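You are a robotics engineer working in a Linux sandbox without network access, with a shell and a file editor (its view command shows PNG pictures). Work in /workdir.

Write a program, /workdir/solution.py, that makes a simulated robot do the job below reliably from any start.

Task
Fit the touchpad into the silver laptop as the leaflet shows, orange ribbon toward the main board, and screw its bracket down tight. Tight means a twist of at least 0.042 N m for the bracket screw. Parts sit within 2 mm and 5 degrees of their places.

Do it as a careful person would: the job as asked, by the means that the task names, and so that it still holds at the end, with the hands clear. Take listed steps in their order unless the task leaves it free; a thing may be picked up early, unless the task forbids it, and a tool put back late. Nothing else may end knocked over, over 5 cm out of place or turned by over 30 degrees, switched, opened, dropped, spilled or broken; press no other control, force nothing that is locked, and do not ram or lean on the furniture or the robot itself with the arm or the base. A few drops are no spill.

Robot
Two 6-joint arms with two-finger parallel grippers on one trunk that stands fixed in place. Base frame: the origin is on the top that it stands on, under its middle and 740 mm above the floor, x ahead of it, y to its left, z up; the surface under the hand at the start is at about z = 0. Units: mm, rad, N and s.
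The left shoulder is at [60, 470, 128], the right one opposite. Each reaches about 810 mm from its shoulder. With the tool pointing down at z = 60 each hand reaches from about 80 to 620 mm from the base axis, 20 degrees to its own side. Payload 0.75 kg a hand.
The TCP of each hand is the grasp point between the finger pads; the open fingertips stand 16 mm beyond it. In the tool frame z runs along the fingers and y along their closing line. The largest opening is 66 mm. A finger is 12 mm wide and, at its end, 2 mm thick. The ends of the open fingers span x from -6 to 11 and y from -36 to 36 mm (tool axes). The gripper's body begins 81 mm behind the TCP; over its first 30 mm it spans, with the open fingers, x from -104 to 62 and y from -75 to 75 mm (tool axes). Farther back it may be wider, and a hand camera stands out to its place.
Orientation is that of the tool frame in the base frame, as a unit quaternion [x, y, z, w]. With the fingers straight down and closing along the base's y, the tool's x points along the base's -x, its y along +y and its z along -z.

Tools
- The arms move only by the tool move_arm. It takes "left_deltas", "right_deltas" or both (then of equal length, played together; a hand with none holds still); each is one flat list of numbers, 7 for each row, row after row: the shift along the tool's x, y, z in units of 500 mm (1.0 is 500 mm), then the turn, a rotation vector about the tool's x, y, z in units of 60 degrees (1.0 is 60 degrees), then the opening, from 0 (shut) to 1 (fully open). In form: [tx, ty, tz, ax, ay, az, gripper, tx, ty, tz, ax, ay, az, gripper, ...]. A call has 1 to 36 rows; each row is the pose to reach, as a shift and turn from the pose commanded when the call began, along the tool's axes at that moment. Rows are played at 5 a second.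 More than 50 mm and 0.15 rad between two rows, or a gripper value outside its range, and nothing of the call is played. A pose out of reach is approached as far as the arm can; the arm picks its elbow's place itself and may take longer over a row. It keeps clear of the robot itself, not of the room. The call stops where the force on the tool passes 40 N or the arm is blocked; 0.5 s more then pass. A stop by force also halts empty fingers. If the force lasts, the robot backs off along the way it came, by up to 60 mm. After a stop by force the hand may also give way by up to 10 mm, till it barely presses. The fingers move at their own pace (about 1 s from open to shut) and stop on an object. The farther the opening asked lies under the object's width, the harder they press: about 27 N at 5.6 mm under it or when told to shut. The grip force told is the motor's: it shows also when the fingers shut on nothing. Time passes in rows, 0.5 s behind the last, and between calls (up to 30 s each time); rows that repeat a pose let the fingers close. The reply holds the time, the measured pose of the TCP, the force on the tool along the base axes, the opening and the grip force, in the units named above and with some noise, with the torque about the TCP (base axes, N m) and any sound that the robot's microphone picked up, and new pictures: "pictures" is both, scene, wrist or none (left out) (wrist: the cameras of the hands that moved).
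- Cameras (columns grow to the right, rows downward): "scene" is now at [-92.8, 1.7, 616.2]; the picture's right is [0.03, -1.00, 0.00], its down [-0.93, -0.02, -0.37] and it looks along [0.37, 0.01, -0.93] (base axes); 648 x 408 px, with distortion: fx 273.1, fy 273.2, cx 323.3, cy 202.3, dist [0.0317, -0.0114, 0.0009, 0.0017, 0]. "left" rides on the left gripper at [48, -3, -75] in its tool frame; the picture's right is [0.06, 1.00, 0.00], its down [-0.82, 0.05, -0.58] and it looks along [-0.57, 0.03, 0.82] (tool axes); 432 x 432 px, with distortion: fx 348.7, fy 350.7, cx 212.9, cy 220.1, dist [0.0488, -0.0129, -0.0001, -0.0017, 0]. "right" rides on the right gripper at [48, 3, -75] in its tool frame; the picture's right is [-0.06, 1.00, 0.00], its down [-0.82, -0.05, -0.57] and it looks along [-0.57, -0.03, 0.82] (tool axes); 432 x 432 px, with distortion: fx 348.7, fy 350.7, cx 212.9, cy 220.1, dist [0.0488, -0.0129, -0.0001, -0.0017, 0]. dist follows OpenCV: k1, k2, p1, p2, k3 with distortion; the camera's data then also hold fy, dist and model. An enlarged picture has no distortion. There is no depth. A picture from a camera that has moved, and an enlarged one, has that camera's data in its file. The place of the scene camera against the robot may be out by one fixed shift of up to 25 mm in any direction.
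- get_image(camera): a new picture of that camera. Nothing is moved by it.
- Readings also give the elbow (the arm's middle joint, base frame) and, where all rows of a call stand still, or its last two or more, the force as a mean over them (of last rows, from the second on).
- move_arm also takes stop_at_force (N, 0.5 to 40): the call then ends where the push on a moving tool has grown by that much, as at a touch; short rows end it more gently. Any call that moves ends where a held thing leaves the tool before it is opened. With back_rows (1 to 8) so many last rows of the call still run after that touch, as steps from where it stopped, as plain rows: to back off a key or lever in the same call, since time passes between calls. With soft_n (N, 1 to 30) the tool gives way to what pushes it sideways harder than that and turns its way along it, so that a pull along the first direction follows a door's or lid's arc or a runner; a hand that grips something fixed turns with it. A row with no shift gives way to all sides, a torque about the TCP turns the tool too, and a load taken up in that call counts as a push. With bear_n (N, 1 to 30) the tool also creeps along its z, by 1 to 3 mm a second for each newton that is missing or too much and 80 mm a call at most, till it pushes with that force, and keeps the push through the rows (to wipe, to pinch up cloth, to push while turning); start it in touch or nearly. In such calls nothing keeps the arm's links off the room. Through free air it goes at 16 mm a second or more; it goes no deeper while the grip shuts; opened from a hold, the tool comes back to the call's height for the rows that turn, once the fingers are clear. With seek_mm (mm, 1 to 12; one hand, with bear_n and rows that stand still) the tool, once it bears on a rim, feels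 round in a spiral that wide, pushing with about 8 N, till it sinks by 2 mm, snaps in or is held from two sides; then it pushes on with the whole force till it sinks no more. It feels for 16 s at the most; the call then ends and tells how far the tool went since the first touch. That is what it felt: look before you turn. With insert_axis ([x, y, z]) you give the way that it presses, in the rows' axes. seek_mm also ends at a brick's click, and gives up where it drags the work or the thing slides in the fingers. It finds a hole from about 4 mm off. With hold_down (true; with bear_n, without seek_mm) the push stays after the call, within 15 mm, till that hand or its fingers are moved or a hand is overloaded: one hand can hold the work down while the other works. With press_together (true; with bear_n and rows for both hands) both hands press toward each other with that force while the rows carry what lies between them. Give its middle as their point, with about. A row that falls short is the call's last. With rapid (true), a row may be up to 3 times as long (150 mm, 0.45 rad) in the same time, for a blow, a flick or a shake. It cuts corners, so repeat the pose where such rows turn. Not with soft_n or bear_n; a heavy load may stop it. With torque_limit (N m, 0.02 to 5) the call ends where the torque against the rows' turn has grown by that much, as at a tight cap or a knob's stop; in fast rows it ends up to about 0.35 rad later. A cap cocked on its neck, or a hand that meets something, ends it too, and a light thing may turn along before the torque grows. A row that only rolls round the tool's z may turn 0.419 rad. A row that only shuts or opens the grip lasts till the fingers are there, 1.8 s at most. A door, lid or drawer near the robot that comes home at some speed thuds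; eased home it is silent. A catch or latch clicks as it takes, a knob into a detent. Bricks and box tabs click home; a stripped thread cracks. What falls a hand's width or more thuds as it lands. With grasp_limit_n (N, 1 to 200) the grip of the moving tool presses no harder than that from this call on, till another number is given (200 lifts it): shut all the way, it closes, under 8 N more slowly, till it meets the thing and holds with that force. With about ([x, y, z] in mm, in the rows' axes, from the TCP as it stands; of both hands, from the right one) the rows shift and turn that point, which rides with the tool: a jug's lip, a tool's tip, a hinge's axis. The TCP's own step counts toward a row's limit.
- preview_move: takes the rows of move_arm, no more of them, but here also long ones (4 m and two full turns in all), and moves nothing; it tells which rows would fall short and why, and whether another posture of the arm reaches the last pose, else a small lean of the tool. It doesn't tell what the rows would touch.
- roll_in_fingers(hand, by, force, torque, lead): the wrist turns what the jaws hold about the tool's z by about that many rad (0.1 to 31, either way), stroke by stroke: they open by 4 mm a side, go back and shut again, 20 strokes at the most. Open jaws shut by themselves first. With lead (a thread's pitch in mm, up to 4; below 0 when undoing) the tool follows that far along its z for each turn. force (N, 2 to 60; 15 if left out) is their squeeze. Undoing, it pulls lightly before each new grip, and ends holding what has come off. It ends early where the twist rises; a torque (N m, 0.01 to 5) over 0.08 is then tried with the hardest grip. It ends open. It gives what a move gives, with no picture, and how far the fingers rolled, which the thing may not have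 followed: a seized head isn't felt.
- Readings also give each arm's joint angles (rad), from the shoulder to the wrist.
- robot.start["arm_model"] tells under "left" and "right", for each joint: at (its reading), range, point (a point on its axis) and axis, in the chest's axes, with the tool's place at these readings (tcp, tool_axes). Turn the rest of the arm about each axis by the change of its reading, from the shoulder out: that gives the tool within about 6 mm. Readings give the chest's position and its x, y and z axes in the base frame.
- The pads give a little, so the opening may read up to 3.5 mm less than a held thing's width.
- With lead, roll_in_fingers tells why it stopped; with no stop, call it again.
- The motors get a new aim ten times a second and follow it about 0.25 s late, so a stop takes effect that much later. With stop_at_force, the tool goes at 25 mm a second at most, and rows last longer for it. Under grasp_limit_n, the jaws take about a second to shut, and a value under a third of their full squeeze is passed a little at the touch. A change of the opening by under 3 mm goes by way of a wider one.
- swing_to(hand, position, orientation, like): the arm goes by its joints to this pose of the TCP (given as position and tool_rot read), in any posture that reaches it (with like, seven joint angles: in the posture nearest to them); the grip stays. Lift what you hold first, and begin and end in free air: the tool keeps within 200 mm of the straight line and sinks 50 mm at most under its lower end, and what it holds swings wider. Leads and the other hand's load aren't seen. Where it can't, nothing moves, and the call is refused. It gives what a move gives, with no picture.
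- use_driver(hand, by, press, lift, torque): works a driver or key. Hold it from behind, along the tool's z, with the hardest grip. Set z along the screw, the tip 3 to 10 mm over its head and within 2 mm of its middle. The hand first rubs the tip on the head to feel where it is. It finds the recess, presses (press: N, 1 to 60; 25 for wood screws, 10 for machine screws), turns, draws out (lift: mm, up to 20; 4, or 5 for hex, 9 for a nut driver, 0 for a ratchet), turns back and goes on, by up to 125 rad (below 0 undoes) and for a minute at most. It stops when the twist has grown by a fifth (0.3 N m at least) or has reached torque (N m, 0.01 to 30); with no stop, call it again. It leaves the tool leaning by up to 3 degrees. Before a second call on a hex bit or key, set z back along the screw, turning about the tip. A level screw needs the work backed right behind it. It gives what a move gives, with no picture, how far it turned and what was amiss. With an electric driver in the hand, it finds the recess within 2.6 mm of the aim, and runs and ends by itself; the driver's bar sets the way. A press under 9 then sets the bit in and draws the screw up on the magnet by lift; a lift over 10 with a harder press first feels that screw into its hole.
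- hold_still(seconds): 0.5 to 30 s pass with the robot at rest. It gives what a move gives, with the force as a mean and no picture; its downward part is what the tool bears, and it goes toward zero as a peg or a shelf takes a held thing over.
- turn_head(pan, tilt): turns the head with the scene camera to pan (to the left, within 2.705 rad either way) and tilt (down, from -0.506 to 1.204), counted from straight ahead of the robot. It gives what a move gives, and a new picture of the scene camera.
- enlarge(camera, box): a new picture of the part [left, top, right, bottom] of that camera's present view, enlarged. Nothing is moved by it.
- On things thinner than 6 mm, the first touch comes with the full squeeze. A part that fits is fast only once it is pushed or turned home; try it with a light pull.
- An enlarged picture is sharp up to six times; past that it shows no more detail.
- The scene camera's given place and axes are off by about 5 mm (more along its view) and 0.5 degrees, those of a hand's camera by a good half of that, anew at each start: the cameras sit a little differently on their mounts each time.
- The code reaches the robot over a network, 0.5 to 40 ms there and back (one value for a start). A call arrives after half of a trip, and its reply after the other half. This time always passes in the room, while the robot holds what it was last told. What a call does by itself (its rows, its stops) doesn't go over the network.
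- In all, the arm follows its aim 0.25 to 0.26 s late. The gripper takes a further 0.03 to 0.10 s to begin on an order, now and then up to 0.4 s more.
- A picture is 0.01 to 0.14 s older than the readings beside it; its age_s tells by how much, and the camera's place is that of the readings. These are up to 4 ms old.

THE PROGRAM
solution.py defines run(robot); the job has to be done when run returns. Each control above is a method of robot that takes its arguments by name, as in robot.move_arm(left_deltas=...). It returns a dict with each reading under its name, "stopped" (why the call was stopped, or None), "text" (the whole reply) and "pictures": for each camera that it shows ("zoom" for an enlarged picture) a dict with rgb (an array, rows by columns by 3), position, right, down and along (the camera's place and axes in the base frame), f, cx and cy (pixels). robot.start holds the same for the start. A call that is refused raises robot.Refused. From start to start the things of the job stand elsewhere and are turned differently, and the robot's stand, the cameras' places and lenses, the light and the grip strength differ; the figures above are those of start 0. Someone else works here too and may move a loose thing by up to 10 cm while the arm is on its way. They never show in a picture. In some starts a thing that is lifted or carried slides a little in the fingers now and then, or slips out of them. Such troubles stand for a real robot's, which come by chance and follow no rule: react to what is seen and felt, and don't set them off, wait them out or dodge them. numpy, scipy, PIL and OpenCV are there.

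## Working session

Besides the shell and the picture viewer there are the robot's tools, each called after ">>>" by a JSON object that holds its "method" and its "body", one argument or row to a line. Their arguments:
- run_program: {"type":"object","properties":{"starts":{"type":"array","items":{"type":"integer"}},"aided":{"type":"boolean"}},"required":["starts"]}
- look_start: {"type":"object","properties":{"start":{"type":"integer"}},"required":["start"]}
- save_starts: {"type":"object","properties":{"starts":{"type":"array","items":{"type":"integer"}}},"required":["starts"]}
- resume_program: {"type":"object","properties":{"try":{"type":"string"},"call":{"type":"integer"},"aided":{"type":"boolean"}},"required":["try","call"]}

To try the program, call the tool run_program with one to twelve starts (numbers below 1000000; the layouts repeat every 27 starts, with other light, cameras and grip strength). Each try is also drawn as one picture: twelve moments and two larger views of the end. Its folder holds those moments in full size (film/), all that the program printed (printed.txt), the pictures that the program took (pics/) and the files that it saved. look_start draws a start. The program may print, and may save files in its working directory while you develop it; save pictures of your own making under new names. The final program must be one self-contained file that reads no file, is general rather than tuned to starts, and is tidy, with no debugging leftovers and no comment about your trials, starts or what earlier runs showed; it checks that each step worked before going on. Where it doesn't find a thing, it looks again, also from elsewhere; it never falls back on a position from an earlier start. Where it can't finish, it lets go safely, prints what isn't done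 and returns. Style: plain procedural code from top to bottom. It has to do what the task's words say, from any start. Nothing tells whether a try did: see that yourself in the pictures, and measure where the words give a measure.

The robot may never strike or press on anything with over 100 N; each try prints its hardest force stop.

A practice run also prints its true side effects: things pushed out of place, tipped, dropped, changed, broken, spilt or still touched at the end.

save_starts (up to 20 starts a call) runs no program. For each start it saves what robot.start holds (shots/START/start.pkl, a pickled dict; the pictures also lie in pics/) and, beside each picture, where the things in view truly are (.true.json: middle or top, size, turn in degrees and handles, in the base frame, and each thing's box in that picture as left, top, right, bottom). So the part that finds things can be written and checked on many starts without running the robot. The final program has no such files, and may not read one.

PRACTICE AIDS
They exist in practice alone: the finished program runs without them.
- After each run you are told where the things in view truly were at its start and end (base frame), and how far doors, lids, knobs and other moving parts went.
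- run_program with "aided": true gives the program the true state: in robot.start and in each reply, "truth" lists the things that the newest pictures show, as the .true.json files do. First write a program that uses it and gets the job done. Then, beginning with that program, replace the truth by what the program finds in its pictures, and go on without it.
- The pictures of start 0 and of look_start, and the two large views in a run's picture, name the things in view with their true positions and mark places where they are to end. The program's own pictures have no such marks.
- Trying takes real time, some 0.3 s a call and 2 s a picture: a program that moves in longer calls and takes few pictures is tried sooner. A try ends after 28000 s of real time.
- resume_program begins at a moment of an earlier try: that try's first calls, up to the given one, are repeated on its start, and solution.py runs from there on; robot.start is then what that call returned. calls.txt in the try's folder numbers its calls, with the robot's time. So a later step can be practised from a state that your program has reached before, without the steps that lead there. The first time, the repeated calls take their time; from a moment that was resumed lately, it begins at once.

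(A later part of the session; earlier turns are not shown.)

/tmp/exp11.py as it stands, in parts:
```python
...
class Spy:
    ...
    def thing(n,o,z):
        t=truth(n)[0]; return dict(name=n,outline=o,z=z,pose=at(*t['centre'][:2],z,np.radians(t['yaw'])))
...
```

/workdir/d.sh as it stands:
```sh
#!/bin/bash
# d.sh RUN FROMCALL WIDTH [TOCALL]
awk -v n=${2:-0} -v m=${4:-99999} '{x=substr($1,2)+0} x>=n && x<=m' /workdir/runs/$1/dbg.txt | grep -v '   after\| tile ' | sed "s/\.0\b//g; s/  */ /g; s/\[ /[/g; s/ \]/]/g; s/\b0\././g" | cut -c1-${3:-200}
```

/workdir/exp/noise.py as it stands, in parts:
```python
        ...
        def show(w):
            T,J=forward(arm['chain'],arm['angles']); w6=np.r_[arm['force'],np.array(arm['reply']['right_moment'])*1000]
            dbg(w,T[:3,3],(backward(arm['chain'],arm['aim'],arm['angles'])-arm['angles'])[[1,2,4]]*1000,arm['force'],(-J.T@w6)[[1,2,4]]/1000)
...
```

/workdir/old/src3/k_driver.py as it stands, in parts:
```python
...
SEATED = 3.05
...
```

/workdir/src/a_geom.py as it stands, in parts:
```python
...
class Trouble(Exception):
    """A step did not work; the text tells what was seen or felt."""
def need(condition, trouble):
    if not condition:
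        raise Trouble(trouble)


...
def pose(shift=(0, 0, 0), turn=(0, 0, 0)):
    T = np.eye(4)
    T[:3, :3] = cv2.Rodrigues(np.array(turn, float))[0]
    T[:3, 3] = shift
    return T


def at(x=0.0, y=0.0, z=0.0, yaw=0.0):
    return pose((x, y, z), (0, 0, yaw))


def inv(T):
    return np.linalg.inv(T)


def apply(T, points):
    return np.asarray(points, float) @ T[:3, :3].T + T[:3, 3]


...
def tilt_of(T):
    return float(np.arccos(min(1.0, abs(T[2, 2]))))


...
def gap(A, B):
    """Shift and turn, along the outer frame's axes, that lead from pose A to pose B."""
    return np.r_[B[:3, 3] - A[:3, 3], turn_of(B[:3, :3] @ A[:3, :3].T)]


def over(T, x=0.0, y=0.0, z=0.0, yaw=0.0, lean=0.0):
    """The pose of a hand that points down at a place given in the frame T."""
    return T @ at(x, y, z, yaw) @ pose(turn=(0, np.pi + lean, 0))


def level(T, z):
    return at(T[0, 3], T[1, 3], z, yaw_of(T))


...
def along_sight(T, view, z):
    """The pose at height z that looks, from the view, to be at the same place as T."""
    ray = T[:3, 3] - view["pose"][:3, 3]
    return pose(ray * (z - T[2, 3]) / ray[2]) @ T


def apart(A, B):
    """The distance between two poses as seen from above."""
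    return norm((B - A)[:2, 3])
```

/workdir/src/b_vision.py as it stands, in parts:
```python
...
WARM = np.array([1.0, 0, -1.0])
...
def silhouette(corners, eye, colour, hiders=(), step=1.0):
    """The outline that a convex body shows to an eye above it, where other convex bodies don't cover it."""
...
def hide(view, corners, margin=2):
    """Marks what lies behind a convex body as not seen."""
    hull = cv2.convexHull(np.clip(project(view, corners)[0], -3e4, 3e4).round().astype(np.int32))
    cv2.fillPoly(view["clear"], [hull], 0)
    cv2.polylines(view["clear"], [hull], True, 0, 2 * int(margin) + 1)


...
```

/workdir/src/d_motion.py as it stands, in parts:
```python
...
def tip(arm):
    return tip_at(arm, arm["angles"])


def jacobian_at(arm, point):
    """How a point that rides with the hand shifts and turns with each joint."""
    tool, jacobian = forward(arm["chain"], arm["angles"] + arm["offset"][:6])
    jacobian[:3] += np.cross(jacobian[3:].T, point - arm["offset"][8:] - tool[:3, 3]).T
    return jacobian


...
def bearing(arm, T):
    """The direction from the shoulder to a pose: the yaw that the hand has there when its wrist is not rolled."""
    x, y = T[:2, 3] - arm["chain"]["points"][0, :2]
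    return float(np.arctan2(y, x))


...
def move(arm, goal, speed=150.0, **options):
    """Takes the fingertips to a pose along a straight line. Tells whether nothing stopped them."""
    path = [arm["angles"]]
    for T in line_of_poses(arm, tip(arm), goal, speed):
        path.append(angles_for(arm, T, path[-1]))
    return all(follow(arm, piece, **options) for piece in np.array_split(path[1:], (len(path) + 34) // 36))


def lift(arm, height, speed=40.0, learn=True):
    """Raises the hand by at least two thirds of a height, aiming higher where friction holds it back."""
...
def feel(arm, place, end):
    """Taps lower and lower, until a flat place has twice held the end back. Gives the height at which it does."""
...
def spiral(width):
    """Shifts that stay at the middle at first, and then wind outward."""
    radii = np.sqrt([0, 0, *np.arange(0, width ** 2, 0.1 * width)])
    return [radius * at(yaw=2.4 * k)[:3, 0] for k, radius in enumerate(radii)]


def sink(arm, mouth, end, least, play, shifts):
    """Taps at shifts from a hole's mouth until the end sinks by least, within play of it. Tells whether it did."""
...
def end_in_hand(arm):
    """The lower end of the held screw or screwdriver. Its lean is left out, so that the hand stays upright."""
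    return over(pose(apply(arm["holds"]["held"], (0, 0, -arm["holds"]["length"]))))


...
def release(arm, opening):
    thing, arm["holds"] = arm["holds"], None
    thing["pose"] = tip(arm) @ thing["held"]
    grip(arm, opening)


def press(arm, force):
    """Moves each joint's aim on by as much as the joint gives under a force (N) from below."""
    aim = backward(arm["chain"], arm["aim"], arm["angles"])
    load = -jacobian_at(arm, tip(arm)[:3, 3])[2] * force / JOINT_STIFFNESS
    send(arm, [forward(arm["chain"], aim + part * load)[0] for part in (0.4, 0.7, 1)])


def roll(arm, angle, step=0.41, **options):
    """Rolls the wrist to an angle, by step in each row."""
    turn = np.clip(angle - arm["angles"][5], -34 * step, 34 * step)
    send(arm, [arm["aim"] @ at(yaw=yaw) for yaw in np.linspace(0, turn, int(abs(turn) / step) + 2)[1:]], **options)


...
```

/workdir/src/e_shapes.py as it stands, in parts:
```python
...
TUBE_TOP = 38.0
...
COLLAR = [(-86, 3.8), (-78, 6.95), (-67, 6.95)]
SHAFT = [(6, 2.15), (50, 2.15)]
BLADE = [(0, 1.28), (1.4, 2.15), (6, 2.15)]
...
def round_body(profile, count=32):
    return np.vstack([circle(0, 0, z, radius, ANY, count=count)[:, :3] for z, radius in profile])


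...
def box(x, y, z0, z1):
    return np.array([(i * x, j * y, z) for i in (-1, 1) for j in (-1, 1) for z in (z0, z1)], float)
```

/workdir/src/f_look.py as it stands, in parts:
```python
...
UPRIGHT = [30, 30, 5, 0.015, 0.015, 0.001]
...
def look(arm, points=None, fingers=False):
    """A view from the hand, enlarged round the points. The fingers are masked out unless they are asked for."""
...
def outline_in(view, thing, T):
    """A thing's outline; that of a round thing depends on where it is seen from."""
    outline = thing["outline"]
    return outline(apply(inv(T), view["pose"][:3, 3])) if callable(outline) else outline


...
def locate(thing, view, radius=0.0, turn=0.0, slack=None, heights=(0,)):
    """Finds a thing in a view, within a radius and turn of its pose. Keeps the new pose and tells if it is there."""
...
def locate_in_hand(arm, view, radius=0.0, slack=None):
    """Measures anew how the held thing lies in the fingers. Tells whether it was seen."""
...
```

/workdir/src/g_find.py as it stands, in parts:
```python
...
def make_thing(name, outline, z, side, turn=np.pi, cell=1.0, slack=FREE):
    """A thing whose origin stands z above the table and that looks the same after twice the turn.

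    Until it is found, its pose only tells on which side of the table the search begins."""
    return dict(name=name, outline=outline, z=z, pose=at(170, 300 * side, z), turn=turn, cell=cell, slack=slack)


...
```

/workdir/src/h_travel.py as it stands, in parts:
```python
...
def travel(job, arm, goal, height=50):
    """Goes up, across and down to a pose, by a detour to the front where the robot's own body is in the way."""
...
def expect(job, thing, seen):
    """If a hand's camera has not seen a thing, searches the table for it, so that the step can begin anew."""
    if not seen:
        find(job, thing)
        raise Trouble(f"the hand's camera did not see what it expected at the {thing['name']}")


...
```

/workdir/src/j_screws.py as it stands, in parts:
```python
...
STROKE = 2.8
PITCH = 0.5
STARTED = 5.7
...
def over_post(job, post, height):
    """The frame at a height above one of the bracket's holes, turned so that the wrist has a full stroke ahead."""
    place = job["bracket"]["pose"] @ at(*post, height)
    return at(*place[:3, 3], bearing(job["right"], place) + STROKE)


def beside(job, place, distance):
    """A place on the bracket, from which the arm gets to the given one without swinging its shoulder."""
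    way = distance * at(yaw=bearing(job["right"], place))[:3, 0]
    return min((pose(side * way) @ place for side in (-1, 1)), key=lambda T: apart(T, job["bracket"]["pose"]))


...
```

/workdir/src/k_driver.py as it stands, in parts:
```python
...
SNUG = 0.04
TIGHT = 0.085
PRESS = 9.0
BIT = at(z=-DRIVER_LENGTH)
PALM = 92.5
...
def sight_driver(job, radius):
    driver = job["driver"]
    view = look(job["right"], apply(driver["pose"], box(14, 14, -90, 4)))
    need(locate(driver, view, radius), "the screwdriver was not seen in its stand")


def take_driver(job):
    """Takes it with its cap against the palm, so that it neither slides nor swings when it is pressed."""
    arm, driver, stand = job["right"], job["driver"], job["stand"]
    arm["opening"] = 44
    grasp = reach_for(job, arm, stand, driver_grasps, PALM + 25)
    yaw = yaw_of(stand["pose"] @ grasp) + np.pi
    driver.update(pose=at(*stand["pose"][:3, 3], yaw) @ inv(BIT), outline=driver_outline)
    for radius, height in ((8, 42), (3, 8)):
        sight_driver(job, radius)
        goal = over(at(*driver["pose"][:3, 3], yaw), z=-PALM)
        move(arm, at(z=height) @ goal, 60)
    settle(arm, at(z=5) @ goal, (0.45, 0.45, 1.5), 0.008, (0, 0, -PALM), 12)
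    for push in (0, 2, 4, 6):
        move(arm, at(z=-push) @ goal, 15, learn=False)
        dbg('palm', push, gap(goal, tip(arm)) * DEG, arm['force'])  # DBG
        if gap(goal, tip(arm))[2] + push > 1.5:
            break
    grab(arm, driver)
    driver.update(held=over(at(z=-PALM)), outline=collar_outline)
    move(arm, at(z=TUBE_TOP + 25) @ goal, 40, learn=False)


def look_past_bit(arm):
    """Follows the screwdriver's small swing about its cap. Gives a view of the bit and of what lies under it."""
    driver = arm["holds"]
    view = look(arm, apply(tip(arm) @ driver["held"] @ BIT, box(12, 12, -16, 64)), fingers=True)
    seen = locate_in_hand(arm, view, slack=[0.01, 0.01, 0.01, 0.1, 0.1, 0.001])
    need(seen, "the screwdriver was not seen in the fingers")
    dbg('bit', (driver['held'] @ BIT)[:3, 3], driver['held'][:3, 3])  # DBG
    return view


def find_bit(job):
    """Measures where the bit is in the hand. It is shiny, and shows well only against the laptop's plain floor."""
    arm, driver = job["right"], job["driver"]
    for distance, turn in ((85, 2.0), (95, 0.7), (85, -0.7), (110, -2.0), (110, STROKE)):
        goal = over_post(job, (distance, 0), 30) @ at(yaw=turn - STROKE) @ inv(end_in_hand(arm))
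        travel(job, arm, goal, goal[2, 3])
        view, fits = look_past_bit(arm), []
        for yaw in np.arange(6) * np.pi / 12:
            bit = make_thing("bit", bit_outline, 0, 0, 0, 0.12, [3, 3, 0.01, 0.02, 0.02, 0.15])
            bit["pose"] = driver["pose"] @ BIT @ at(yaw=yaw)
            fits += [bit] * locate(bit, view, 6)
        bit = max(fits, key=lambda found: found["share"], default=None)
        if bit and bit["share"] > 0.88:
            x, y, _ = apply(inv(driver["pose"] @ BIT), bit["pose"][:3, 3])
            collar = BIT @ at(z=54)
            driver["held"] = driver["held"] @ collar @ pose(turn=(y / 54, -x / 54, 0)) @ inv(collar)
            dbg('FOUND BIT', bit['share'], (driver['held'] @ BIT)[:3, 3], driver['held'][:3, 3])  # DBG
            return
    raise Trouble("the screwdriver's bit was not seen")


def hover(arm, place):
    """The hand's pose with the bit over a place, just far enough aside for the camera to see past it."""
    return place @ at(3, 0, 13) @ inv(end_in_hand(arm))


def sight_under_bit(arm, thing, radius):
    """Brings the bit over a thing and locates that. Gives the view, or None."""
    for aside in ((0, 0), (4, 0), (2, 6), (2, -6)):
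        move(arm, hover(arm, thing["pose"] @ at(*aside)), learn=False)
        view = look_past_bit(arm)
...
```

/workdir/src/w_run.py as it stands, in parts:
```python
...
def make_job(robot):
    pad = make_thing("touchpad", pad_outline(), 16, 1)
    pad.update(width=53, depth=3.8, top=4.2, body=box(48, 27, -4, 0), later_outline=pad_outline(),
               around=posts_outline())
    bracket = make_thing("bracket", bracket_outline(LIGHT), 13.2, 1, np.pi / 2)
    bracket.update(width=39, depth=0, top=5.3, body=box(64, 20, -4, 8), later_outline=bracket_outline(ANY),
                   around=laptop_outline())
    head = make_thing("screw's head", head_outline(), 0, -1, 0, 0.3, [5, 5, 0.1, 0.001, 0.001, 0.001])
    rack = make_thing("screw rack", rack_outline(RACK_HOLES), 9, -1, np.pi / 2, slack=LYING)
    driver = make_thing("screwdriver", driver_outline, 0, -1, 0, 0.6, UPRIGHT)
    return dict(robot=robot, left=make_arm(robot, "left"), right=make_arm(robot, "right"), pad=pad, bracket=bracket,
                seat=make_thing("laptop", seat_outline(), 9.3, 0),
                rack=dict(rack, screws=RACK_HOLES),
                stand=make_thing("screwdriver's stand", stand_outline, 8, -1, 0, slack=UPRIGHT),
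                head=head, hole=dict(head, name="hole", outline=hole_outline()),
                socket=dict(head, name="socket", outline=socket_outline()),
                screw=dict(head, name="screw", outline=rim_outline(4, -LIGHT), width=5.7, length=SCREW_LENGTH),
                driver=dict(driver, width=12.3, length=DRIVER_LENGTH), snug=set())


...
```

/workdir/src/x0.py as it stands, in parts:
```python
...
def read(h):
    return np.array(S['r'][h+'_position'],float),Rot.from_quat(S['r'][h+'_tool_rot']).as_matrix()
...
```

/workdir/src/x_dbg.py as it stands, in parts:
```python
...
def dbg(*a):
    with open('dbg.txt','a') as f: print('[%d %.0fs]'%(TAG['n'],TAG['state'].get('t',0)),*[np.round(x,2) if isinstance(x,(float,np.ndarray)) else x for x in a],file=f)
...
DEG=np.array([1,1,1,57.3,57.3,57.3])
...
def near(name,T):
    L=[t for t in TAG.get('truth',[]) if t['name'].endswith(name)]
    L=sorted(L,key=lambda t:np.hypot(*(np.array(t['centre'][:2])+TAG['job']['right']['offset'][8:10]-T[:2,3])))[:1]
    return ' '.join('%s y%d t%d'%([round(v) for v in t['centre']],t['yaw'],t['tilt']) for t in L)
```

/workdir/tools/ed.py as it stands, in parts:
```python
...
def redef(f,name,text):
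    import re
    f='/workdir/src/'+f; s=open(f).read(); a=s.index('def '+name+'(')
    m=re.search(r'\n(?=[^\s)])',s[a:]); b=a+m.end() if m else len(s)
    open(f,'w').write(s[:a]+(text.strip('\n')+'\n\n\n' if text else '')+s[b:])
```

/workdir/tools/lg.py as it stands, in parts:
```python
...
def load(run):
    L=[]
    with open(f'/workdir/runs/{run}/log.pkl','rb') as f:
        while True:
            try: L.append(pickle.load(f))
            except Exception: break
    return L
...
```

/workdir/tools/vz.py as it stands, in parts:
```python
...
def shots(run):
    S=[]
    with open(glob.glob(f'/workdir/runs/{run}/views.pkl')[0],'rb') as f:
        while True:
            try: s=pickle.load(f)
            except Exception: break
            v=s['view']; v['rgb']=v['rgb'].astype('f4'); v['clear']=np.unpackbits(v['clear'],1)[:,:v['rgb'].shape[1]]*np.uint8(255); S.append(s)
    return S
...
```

```bash
cd /workdir; ls runs/066_start48; ./d.sh 066_start48 651 150 686 | grep -v 'locate\| tap'; python3 - <<'E'
from tools.lg import *
L=load('066_start48')
print([ (t['centre'],t['yaw']) for t in [l for l in L if 'truth' in l and sum('screw'==t['name'][-5:] for t in l['truth'])==4][-1]['truth'] if t['name'].endswith('screw')])
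for l in L:
    if l['n'] in(684,781): print(l['text'][:900]); print([t for t in l.get('truth',[]) if t['name'].endswith('screw')][:1])
E
```

```text
calls.txt
dbg.txt
film
film.png
log.pkl
pics
printed.txt
solution.py
views.pkl
[651 956s] STOP ['stopped in row 11 (right hand): the torque grew by the amount asked; the commanded pose is now the measured one'] [163.2 91.57 59.83
[651 956s] STROKE 3.62 [-4.46 -2.97] -.22 [-.2 -4.6 -1.5] .6 1.34 True .04 11.6 [153, 86, 15] y146 t0
[652 958s] SHORT LIFT 18 6.29
[657 963s] bit [3.78 1.14 43.46] [.26 -1.01 -92.48]
[665 982s] pressed [-.05 .22 -.81] [-2.2 -12.3 8.2] .44
[666 991s] STROKE 3.49 [-1.23 -.] .92 [4.1 17.9 12.3] .68 .63 False -.02 11.6 [153, 86, 14] y-33 t0
[671 996s] bit [3.76 1.1 43.46] [.26 -1.01 -92.48]
[675 1005s] pressed [-. -.17 -.76] [-1.5 -11.8 8.6] .43
[676 1014s] STROKE 3.05 [-1.19 -.14] .6 [4. 16.1 11.8] .68 .63 False 0 11.6 [153, 85, 14] y146 t0
[681 1019s] bit [3.72 1.08 43.46] [.26 -1.01 -92.48]
[683 1023s] pressed [-.32 -.01 -1.06] [-1.5 -11.8 6.7] .37
[684 1028s] STOP ['stopped in row 16 (right hand): the torque grew by the amount asked; the commanded pose is now the measured one'] [160.07 95.67 60.
[684 1028s] STROKE 3.05 [-.53 -.36] .69 [-1. -4.2 -2.2] .61 -1.32 True -.06 11.6 [153, 85, 14] y83 t0
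[685 1029s] SHORT LIFT 18 8.01
[([57.0, -209.0, 14.0], -62.0), ([71.0, -237.0, 14.0], -62.0), ([86.0, -266.0, 14.0], -62.0), ([101.0, -294.0, 14.0], -62.0)]
t: 1027.7
left_position: [285.5, 296.9, 274.5]
left_tool_rot: [0.253, 0.967, 0.01, -0.015]
left_wrist_force: [-0.2, 0.4, 0.5]
left_moment: [0.02, -0.04, 0.01]
left_gripper_width: 66.0
left_gripper_force: 0.1
left_joint angles: [0.66, -0.215, 0.0, 1.651, -0.007, 1.744, 0.145]
left_elbow: [56.0, 473.0, 434.0]
right_position: [147.1, 92.8, 79.9]
right_tool_rot: [0.978, -0.206, -0.01, -0.02]
right_wrist_force: [-1.0, -4.2, -2.2]
right_moment: [0.09, -0.1, -0.06]
right_gripper_width: 11.6
right_gripper_force: 33.0
right_joint angles: [1.412, 0.831, 0.0, 0.764, 0.017, 1.506, -1.316]
right_elbow: [102.0, -212.2, 285.9]
right joints allow a turn about the tool's z of: [4.363, -1.745]
chest position: [-0.1, -0.1, 128.0]
chest axes: [[1.0, 0.0, 0.0], [0.0, 1.0, 0.0], [0.0, 0.0, 1.0]]
head pan, tilt: [0.0, 1.199]
stopped in row 16 (right hand): the torque grew by the amount asked; the commanded pos
[{'name': 'bracket screw', 'centre': [125.0, 85.0, 14.0], 'size': [7.0, 7.0, 8.0], 'yaw': 43.0, 'tilt': 0, 'foot_top_z': [10.0, 18.0]}]
t: 1202.4
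left_position: [285.5, 296.9, 274.5]
left_tool_rot: [0.253, 0.967, 0.01, -0.015]
left_wrist_force: [-0.9, -0.4, -0.2]
left_moment: [0.01, 0.01, -0.02]
left_gripper_width: 66.0
left_gripper_force: 0.2
left_joint angles: [0.66, -0.215, 0.0, 1.651, -0.007, 1.744, 0.145]
left_elbow: [56.0, 473.0, 434.0]
right_position: [119.6, -27.0, 79.7]
right_tool_rot: [0.916, 0.4, 0.003, -0.014]
right_wrist_force: [-1.0, -2.0, -1.1]
right_moment: [0.17, -0.08, -0.02]
right_gripper_width: 11.6
right_gripper_force: 32.9
right_joint angles: [1.433, 0.361, 0.0, 1.58, 0.01, 1.173, -2.538]
right_elbow: [82.0, -310.0, 388.1]
right joints allow a turn about the tool's z of: [5.585, -0.524]
chest position: [-0.1, -0.1, 128.0]
chest axes: [[1.0, 0.0, 0.0], [0.0, 1.0, 0.0], [0.0, 0.0, 1.0]]
head pan, tilt: [0.0, 1.199]
stopped in row 3 (right hand): the torque grew by the amount asked; the commanded pose 
[{'name': 'bracket screw', 'centre': [154.0, -31.0, 14.0], 'size': [7.0, 7.0, 8.0], 'yaw': 61.0, 'tilt': 0, 'foot_top_z': [10.0, 18.0]}]
```

```bash
cd /workdir; python3 - <<'E'
from tools.vz import *
import re
np.set_printoptions(precision=1,suppress=True,linewidth=200)
for s in (43,44,50,52):
    L=load('066_start%d'%s); D=open('runs/066_start%d/dbg.txt'%s).read().split('\n')
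    by={l['n']:l for l in L}
    prev=False
    for i,l in enumerate(D):
        if 'FOUND BIT' in l: prev=False
        if 'STROKE' in l and 'True' in l and not prev:
            prev=True
            n=int(l.split()[0][1:]); t=[m for m in D[i:] if ' tap ' in m][0]
            a=by[n]['arms']['right']; J=jacobian_at(a,(tip(a)@at(z=43))[:3,3])
            print(s,n,'trim',(J@a['trim'])[:3],'lag',a['lag'][:,0]*1000,a['lag'][:3,1]*1000,'| tap',t.split(' tap ')[1])
E
```

```text
43 447 trim [0.2 0.5 1.2] lag [ -0.7 -13.1  14.4   9.7  -5.1   1.7] [2.6 8.3 6.3] | tap -4 [-2.51 -0.37  9.26] -0.4 1.45
43 544 trim [0.5 0.1 1.4] lag [-0.1  2.  -4.7 -1.   3.  -2.5] [ 3.3 13.9  8.4] | tap -4 [ 0.54 -0.99  3.23] 2.0 0.59
43 627 trim [-0.4 -0.5 -0.6] lag [-1.1 -8.6  3.   2.2 -1.2 -1.7] [ 3.3 11.3  4.2] | tap -4 [ 0.99 -0.74  6.21] -2.4 0.68
43 708 trim [-0.2 -0.4 -0.7] lag [-1.6  1.1 -4.2  1.9  2.2  5.5] [ 3.1 12.   6.2] | tap -4 [-0.88 -0.52  2.05] 3.2 0.29
44 464 trim [-0.3 -0.6 -0.1] lag [ 0.3 -5.9  7.1  8.4 -5.8 -3. ] [2.7 6.2 5.3] | tap -4 [-4.37 -0.49  6.69] -3.0 1.01
44 547 trim [-0.1  1.2  0.6] lag [-0.2  0.3 -4.2 -1.3  1.8  0.4] [ 2.4 13.2  8.5] | tap -4 [-0.83  0.59  3.13] 2.9 0.05
44 629 trim [ 0.9 -0.3 -0.6] lag [  0.7 -11.4   9.    1.5  -5.5   1. ] [ 2.9 11.   4.5] | tap -4 [-0.25 -0.65  6.53] -0.2 0.84
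44 711 trim [ 0.6 -0.1  0.1] lag [ 0.7  2.6 -6.7  0.5  3.9  4.1] [ 3.2 12.5  5.9] | tap -4 [-0.02 -0.05  2.44] 2.2 0.22
50 425 trim [-0.7  0.7  0.1] lag [ -0.2 -11.6   5.6   9.5  -3.2   2.3] [3.1 6.4 6.6] | tap -4 [-2.46  2.46 10.49] -2.8 1.73
50 517 trim [-0.  -0.  -0.8] lag [ 1.8  1.1 -3.4 -1.   2.4  5.5] [ 2.7 10.5  5.2] | tap -4 [ 0.13 -0.25  2.75] 3.1 0.36
50 602 trim [ 0.3 -1.  -0.6] lag [ 0.3 -5.4 -0.4  2.   0.5 -5.2] [ 2.2 10.9  5.4] | tap -4 [-0.59 -1.08  7.73] 1.0 0.63
50 704 trim [ 0.5  0.4 -0.7] lag [ 1.9 -0.4 -3.6 -0.5  2.7  4.1] [ 4.  11.3  5.7] | tap -4 [0.45 0.29 2.9 ] 2.4 0.17
52 462 trim [ 0.7  0.  -1.1] lag [ -2.7 -23.1   9.4  16.   -9.6  -5.2] [ 2.7 12.5  8.3] | tap -4 [-2.94  2.11 11.63] -2.9 1.71
52 547 trim [-0.2 -1.2 -1.1] lag [-1.   1.7 -7.  -1.   2.5 -1.3] [ 2.4 12.2  4. ] | tap -4 [-0.16  0.72  2.02] 2.7 0.26
52 638 trim [-0.2  1.5  0.5] lag [ -0.  -15.4  18.2   1.1 -11.8  -2.9] [2.7 9.3 2.1] | tap -4 [-1.31  0.21  5.25] -2.7 1.1
52 724 trim [ 1.1 -1.2 -1.7] lag [ 2.7  3.8 -9.3  0.6  6.   7.7] [ 1.9 11.   4.9] | tap -4 [-0.36  0.28  2.19] 2.9 0.56
```

```bash
cd /workdir; cp -r src old/src6; cat tools/ed.py; python3 - <<'E'
s=open('src/k_driver.py').read()
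i=s.index('def look_past_bit'); 
new='''def look_past_bit(arm):
    """A view of the screwdriver's collar and bit, and of what lies under them."""
    return look(arm, apply(tip(arm) @ arm["holds"]["held"] @ BIT, box(12, 12, -16, 64)), fingers=True)


def follow_collar(arm, view):
    """Swings the screwdriver about its cap to where its collar is seen. Tells whether it has stayed nearly still."""
    before = end_in_hand(arm)
    seen = locate_in_hand(arm, view, slack=[0.01, 0.01, 0.01, 0.1, 0.1, 0.001])
    dbg('bit', (arm["holds"]['held'] @ BIT)[:3, 3], arm["holds"]['held'][:3, 3], seen)  # DBG
    return seen and apart(before, end_in_hand(arm)) < 0.7


def follow_bit(arm, view, radius, share):
    """Swings the screwdriver about its collar to where its bit is seen. Tells whether it was seen."""
    driver, fits = arm["holds"], []
    for yaw in np.arange(6) * np.pi / 12:
        bit = make_thing("bit", bit_outline, 0, 0, 0, 0.12, [3, 3, 0.01, 0.02, 0.02, 0.15])
        bit["pose"] = driver["pose"] @ BIT @ at(yaw=yaw)
        if locate(bit, view, radius) and bit["share"] > share:
            fits.append(bit)
    if fits:
        x, y, _ = apply(inv(driver["pose"] @ BIT), max(fits, key=lambda bit: bit["share"])["pose"][:3, 3])
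        collar = BIT @ at(z=54)
        driver["held"] = driver["held"] @ collar @ pose(turn=(y / 54, -x / 54, 0)) @ inv(collar)
    return bool(fits)


def find_bit(job):
    """Measures where the bit is in the hand. It is shiny, and shows well only against the laptop's plain floor."""
    arm, driver = job["right"], job["driver"]
    held = driver["held"]
    for distance, turn in ((85, 2.0), (95, 0.7), (85, -0.7), (110, -2.0), (110, STROKE)):
        goal = over_post(job, (distance, 0), 30) @ at(yaw=turn - STROKE) @ inv(end_in_hand(arm))
        travel(job, arm, goal, goal[2, 3])
        view = look_past_bit(arm)
        for radius, share in ((16, 0.6), (3, 0.88)):
            follow_collar(arm, view)
            found = follow_bit(arm, view, radius, share)
        if found:
            dbg('FOUND BIT', 1.0, (driver['held'] @ BIT)[:3, 3], driver['held'][:3, 3])  # DBG
            return
        driver["held"] = held
    raise Trouble("the screwdriver's bit was not seen")


def hover(arm, place):
    """The hand's pose with the bit over a place, just far enough aside for the camera to see past it."""
    return place @ at(3, 0, 13) @ inv(end_in_hand(arm))


def sight_under_bit(arm, thing, radius):
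    """Brings the bit over a thing and locates that. Gives the view, or None."""
    for aside in ((0, 0), (4, 0), (2, 6), (2, -6)):
        move(arm, hover(arm, thing["pose"] @ at(*aside)), learn=False)
        view = look_past_bit(arm)
        need(follow_collar(arm, view), "the screwdriver slid in the fingers")
        hide(view, apply(arm["holds"]["pose"] @ BIT, round_body(BLADE + SHAFT)))
        if locate(thing, view, radius):
            return view
    return None


def stow_driver(job):
    arm, driver, stand, socket = job["right"], job["driver"], job["stand"], job["socket"]
    top = at(z=TUBE_TOP, yaw=bearing(arm, stand["pose"]) + 1.6)
    for height, radius in ((45, 110), (0, 8)):
        goal = at(z=height) @ hover(arm, at(*stand["pose"][:3, 3]) @ top)
        travel(job, arm, goal, goal[2, 3])
        expect(job, stand, locate(stand, look(arm), radius))
    socket["pose"] = at(*stand["pose"][:3, 3]) @ top
    view = sight_under_bit(arm, socket, 4)
    expect(job, stand, view)
    end = end_in_hand(arm)
    mouth = along_sight(socket["pose"], view, feel(arm, beside(job, socket["pose"], 7), end))
    need(sink(arm, mouth, end, 2, 2.5, spiral(1.5)), "the screwdriver did not go into its stand")
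    goal = at(z=-TUBE_TOP) @ mouth @ inv(driver["held"] @ BIT)
    for height in (34, 28, 1):
        move(arm, at(z=height) @ goal, 20, learn=False)
        dbg('lower', height, gap(goal, tip(arm)) * DEG, arm['force'])  # DBG
        need(gap(goal, tip(arm))[2] < height + 5, "the screwdriver did not go into its stand")
    release(arm, 44)
    driver.update(outline=driver_outline, cell=0.6)
    move(arm, at(z=PALM + 25) @ goal, 60)
    sight_driver(job, 6)


def ready_driver(job):
    """Has the screwdriver in hand and its bit measured. If it has slid far, it is put back and taken anew."""
    arm = job["right"]
    for last in (False, False, True):
        if not arm["holds"]:
            take_driver(job)
        find_bit(job)
        if last or (apart(end_in_hand(arm), at()) < 3 and abs(job["driver"]["held"][0, 3]) < 1.3):
            return
        dbg('RESEAT')  # DBG
        stow_driver(job)


def turn_screw(arm, slowly):
    """Turns to the end of the wrist's stroke. Tells whether the screw got tight on the way.

    A side force on the bit can pass for a twist, so a screw counts as tight only when it has twice in a row
    stopped the wrist at once."""
    firm = 0
    for _ in range(9 if slowly else 1):
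        before = arm["angles"][5]
        roll(arm, STROKE, 0.1 if slowly else 0.41, torque_limit=TIGHT if slowly else SNUG)
        stopped = "torque" in (arm["reply"]["stopped"] or "")
        firm = firm + 1 if stopped and arm["angles"][5] < before + 0.25 else 0
        if stopped: dbg('turned', arm['angles'][5] - before, arm['force'], near('screw', tip(arm)))  # DBG
        if firm == 2 or arm["angles"][5] > STROKE - 0.3:
            break
        if stopped:
            press(arm, PRESS + 3)
    return firm == 2


def in_head(arm, head, floor):
    end = tip(arm) @ end_in_hand(arm)
    dbg('pressed', gap(head, end)[:3], arm['force'], tilt_of(tip(arm)) * 57.3)  # DBG
    return apart(head, end) < 1.6 and end[2, 3] > max(floor, head[2, 3] - 3.8)


def drive_screw(job, post):
    """Runs a screw down stroke by stroke, its last turn slowly, until it is tight."""
    arm, head, bracket, heights = job["right"], job["head"], job["bracket"], job["heights"]
    ready_driver(job)
    head["pose"], floor = over_post(job, post, heights[post]), None
    travel(job, arm, hover(arm, head["pose"]), 0)
    for _ in range(12):
        view = sight_under_bit(arm, head, 7)
        expect(job, bracket, view)
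        bracket["pose"][:2, 3] += gap(over_post(job, post, 0), head["pose"])[:2]
        end = end_in_hand(arm)
        if floor is None or not arm["trim"].any():
            floor = feel(arm, beside(job, level(head["pose"], bracket["z"]), 9), end)
            top = feel(arm, beside(job, along_sight(head["pose"], view, floor + heights[post]), 2.4), end)
            need(SEATED - 1.3 < top - floor < STARTED + 1, "the bit did not feel the screw's head")
            heights[post] = max(SEATED - 0.3, top - floor)
        head["pose"] = along_sight(head["pose"], view, floor + heights[post])
        need(sink(arm, head["pose"], end, 0.4, 1.5, spiral(0.7)), "the bit did not go into the screw's head")
        press(arm, PRESS)
        need(in_head(arm, head["pose"], floor), "the bit did not go into the screw's head")
        tight = turn_screw(arm, heights[post] < SEATED + 0.6)
        dbg('STROKE', heights[post], gap(head['pose'], tip(arm) @ end)[:2], (tip(arm) @ end)[2, 3] - floor, arm['force'], tilt_of(tip(arm)) * 57.3, arm['angles'][5], tight, arm['reply']['right_moment'][2], arm['width'], near('screw', head['pose']))  # DBG
        need(in_head(arm, head["pose"], floor), "the bit came out of the screw's head")
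        lift(arm, 18, learn=False)
        if tight:
            return
        roll(arm, -STROKE)
        heights[post] = max(SEATED, heights[post] - PITCH * STROKE / np.pi)
    raise Trouble("a screw does not get tight")


def put_driver_back(job):
    if not job["right"]["holds"]:
        return sight_driver(job, 12)
    find_bit(job)
    stow_driver(job)


'''
s=s[:i]+new
s=s.replace('driver.update(held=over(at(z=-PALM)), outline=collar_outline)','driver.update(held=over(at(z=-PALM)), outline=collar_outline, cell=1.0)')
s=s.replace('@ inv(BIT), outline=driver_outline)','@ inv(BIT), outline=driver_outline, cell=0.6)')
open('src/k_driver.py','w').write(s)
from tools.ed import *
E
sed -i 's/, snug=set())/, heights=dict.fromkeys(POSTS, STARTED))/' src/w_run.py
python3 - <<'E'
import os; os.chdir('/workdir')
from tools.vz import *
np.set_printoptions(precision=2,suppress=True,linewidth=200)
out=[]
for run,ns in (('066_start47',(399,528,530,532)),('066_start51',(351,645)),('066_start48',(594,695))):
    L={l['n']:l for l in load(run)}; S=shots(run)
    for n in ns:
        s=[s for s in S if s['n']==n][0]; view=s['view']
        arm=dict(L[n+1]['arms']['right']); arm['angles']=L[n]['arms']['right']['angles']
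        d=make_thing("screwdriver", collar_outline, 0, -1, 0, 1.0, UPRIGHT); d.update(length=136,held=over(at(z=-PALM))); arm['holds']=d
        o=''
        for radius, share in ((16, 0.6), (3, 0.88)):
            d['share']=0; follow_collar(arm,view); f=follow_bit(arm,view,radius,share); o+=' | %.2f %s %s %s'%(d['share'],f,(d['held']@BIT)[:2,3],d['held'][:2,3])
        print(run,n,o)
        T=tip(arm)@d['held']
        out.append(dict(s,items=[(outline_in(view,d,T),T),(outline_in(view,dict(outline=bit_outline),T@BIT),T@BIT)]))
show(out,4,0.8,gamma=.7)
E
```

```text
def sub(f,*pairs):
    f='/workdir/src/'+f if not f.startswith('/') else f
    s=open(f).read()
    for a,b in zip(pairs[::2],pairs[1::2]):
        assert s.count(a)==1,(s.count(a),a)
        s=s.replace(a,b)
    open(f,'w').write(s)
def redef(f,name,text):
    import re
    f='/workdir/src/'+f; s=open(f).read(); a=s.index('def '+name+'(')
    m=re.search(r'\n(?=[^\s)])',s[a:]); b=a+m.end() if m else len(s)
    open(f,'w').write(s[:a]+(text.strip('\n')+'\n\n\n' if text else '')+s[b:])
066_start47 399  | 0.92 True [-0.95  2.  ] [ 2.14 -1.61] | 0.85 True [-0.95  1.99] [ 2.16 -1.56]Traceback (most recent call last):
  File "<stdin>", line 13, in <module>
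  File "/workdir/src/k_driver.py", line 52, in follow_collar
    seen = locate_in_hand(arm, view, slack=[0.01, 0.01, 0.01, 0.1, 0.1, 0.001])
  File "/workdir/src/f_look.py", line 92, in locate_in_hand
    seen = locate(thing, view, slack=slack) or (radius and locate(thing, view, radius, slack=slack))
           ~~~~~~^^^^^^^^^^^^^^^^^^^^^^^^^^
  File "/workdir/src/f_look.py", line 80, in locate
    T, share, information = fit(sights, T, slack or thing["slack"], reach * thing["cell"], prior)
                            ~~~^^^^^^^^^^^^^^^^^^^^^^^^^^^^^^^^^^^^^^^^^^^^^^^^^^^^^^^^^^^^^^^^^^
  File "/workdir/src/b_vision.py", line 143, in fit
    points, pixels, normals, doubt, seen = lay_out(view, outline, T)
                                           ~~~~~~~^^^^^^^^^^^^^^^^^^
  File "/workdir/src/b_vision.py", line 111, in lay_out
    return points, pixels, normals, doubt, is_clear(view, pixels)
                                           ~~~~~~~~^^^^^^^^^^^^^^
  File "/workdir/src/b_vision.py", line 90, in is_clear
    return sample(view["clear"], pixels, cv2.BORDER_CONSTANT) == 255
           ~~~~~~^^^^^^^^^^^^^^^^^^^^^^^^^^^^^^^^^^^^^^^^^^^^
  File "/workdir/src/b_vision.py", line 71, in sample
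    return cv2.remap(image, grid[None], None, cv2.INTER_LINEAR, borderMode=border)[0]
           ~~~~~~~~~^^^^^^^^^^^^^^^^^^^^^^^^^^^^^^^^^^^^^^^^^^^^^^^^^^^^^^^^^^^^^^
cv2.error: OpenCV(4.12.0) /io/opencv/modules/imgproc/src/imgwarp.cpp:1703: error: (-215:Assertion failed) !_map1.empty() in function 'remap'
```

View /tmp/a.png

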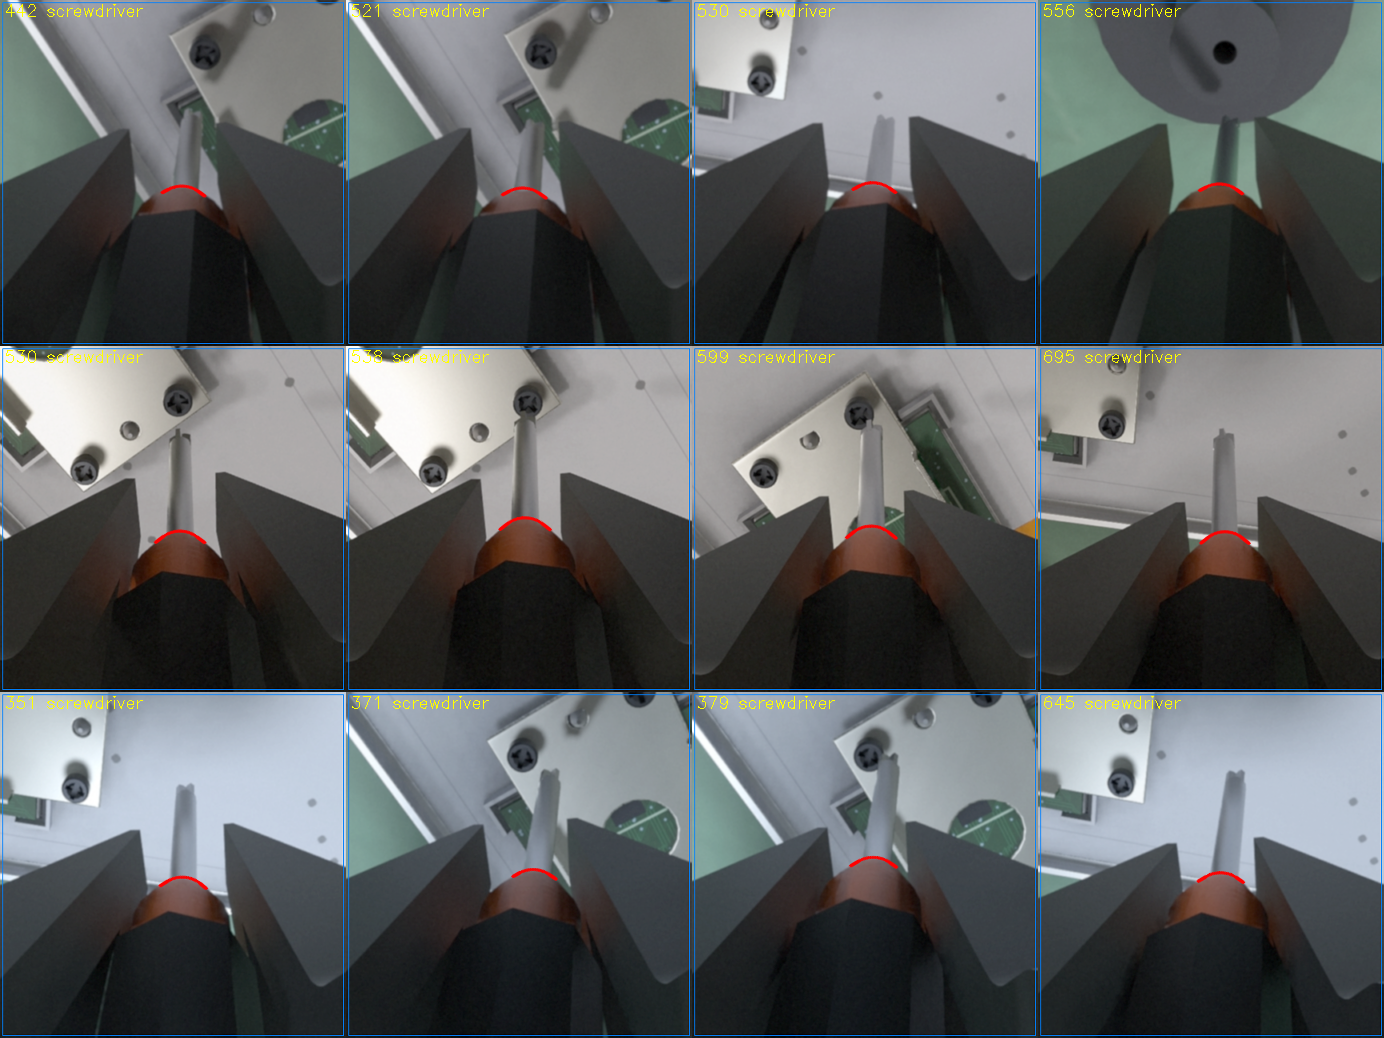

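```bash
cd /workdir; cat > /tmp/t1.py <<'E'
import os,sys; os.chdir('/workdir'); sys.path.insert(0,'.')
from tools.vz import *
import time
np.set_printoptions(precision=2,suppress=True,linewidth=200)
out=[]
for run,ns in (('066_start47',(399,528,530,532)),('066_start51',(351,645)),('066_start48',(594,695))):
    L={l['n']:l for l in load(run)}; S=shots(run)
    for n in ns:
        s=[s for s in S if s['n']==n][0]; view=s['view']
        arm=dict(L[n+1]['arms']['right']); arm['angles']=L[n]['arms']['right']['angles']
        d=make_thing("screwdriver", collar_outline, 0, -1, 0, 1.0, UPRIGHT); d.update(length=136,held=over(at(z=-PALM))); arm['holds']=d
        o='';t=time.time()
        for radius, share in ((16, 0.6), (3, 0.88)):
            d['share']=0; follow_collar(arm,view); f=follow_bit(arm,view,radius,share); o+=' | %.2f %s %s %s'%(d['share'],f,(d['held']@BIT)[:2,3],d['held'][:2,3])
        print(run,n,o,round(time.time()-t,1))
        T=tip(arm)@d['held']
        out.append(dict(s,items=[(outline_in(view,d,T),T),(outline_in(view,dict(outline=bit_outline),T@BIT),T@BIT)]))
show(out,4,0.8,gamma=.7)
E
python3 - <<'E'
from tools.ed import *
redef('e_shapes.py','collar_outline','''
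def collar_outline(eye):
    outline = silhouette(round_body(COLLAR, 96), eye, WARM, step=0.3)
    return outline[(outline[:, 0] > 0) & (np.abs(outline[:, 1]) < 3.2)]
''')
E
python3 /tmp/t1.py
```

```text
066_start47 399  | 0.00 True [-0.95  2.  ] [ 1.45 -3.03] | 0.00 True [-0.95  2.  ] [ 1.44 -3.03] 0.5
066_start47 528  | 0.00 True [-10.89   2.08] [16.53 -3.16] | 0.00 True [-10.71   2.21] [16.26 -3.35] 0.5
066_start47 530  | 0.00 True [-10.88   2.08] [16.52 -3.17] | 0.00 True [-10.71   2.23] [16.27 -3.39] 0.5
066_start47 532  | 0.00 True [-10.87   2.06] [16.51 -3.12] | 0.00 True [-10.71   2.2 ] [16.26 -3.33] 0.5
066_start51 351  | 0.00 True [-1.75 -1.41] [2.65 2.15] | 0.00 True [-1.77 -1.44] [2.69 2.18] 0.5
066_start51 645  | 0.00 True [3.81 2.53] [-5.78 -3.85] | 0.00 True [3.95 2.6 ] [-6.01 -3.95] 0.5
066_start48 594  | 0.00 True [1.86 1.15] [-2.82 -1.75] | 0.00 True [1.89 1.15] [-2.87 -1.75] 0.5
066_start48 695  | 0.00 True [3.64 0.7 ] [-5.53 -1.06] | 0.00 True [3.72 0.71] [-5.65 -1.07] 0.5
```

View /tmp/a.png

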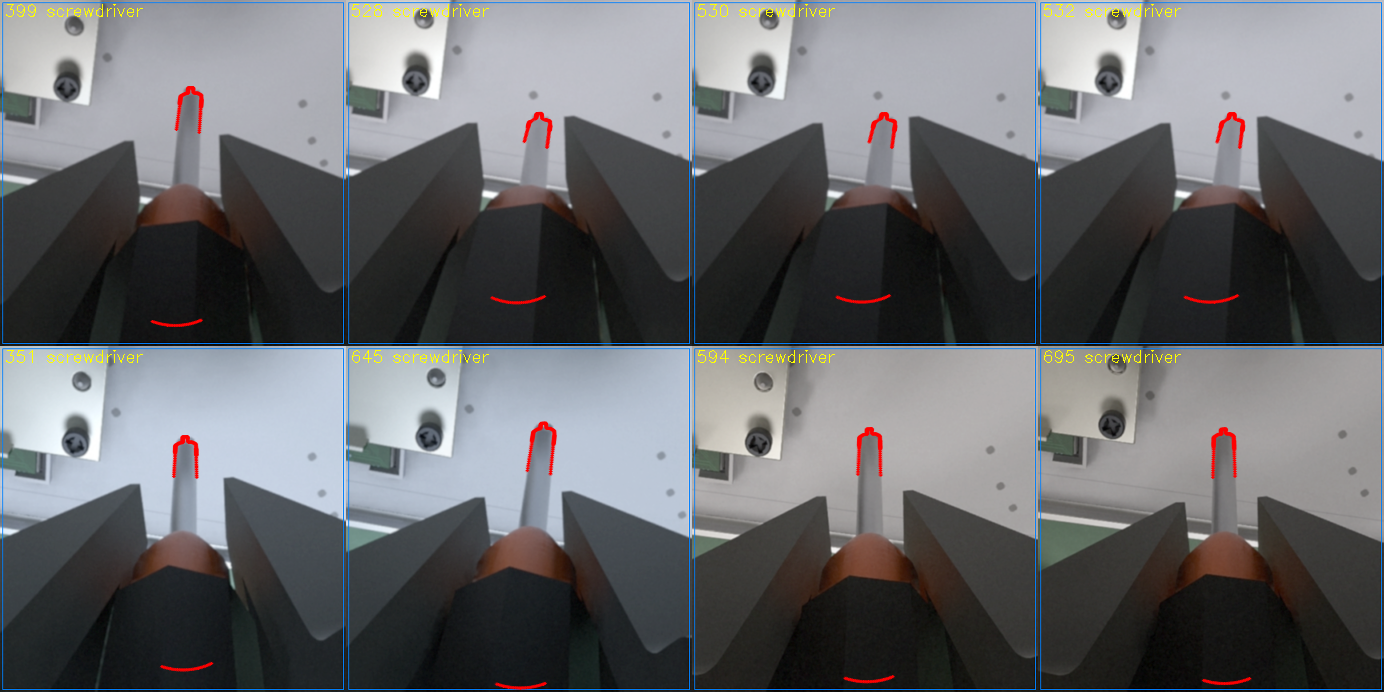

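```bash
cd /workdir; sed -i 's/return outline\[(outline\[:, 0\] > 0) & (np.abs(outline\[:, 1\]) < 3.2)\]/return outline[(outline[:, 2] < -70) \& (np.abs(outline[:, 1]) < 3.8)]/' src/e_shapes.py; python3 /tmp/t1.py
```

```text
066_start47 399  | 0.90 True [-0.95  2.  ] [ 2.11 -1.6 ] | 0.66 True [-0.95  1.99] [ 2.1  -1.56] 0.5
066_start47 528  | 0.00 True [-10.89   2.08] [16.53 -3.16] | 0.97 True [-10.7   2.2] [ 9.75 -1.33] 0.5
066_start47 530  | 0.00 True [-10.88   2.08] [16.52 -3.17] | 0.94 True [-10.72   2.23] [ 9.81 -1.5 ] 0.6
066_start47 532  | 0.00 True [-10.87   2.06] [16.51 -3.12] | 0.94 True [-10.7    2.19] [ 9.74 -1.39] 0.5
066_start51 351  | 0.95 True [-1.76 -1.44] [1.99 1.47] | 0.96 True [-1.77 -1.44] [2.03 1.51] 0.7
066_start51 645  | 1.00 True [3.88 2.58] [ 0.28 -2.38] | 0.95 True [3.89 2.59] [ 0.2  -2.41] 0.5
066_start48 594  | 1.00 True [1.87 1.15] [ 0.23 -0.94] | 0.97 True [1.87 1.15] [ 0.24 -0.97] 0.6
066_start48 695  | 0.87 True [3.68 0.7 ] [ 0.17 -0.44] | 0.88 True [3.67 0.7 ] [ 0.17 -0.43] 0.5
```

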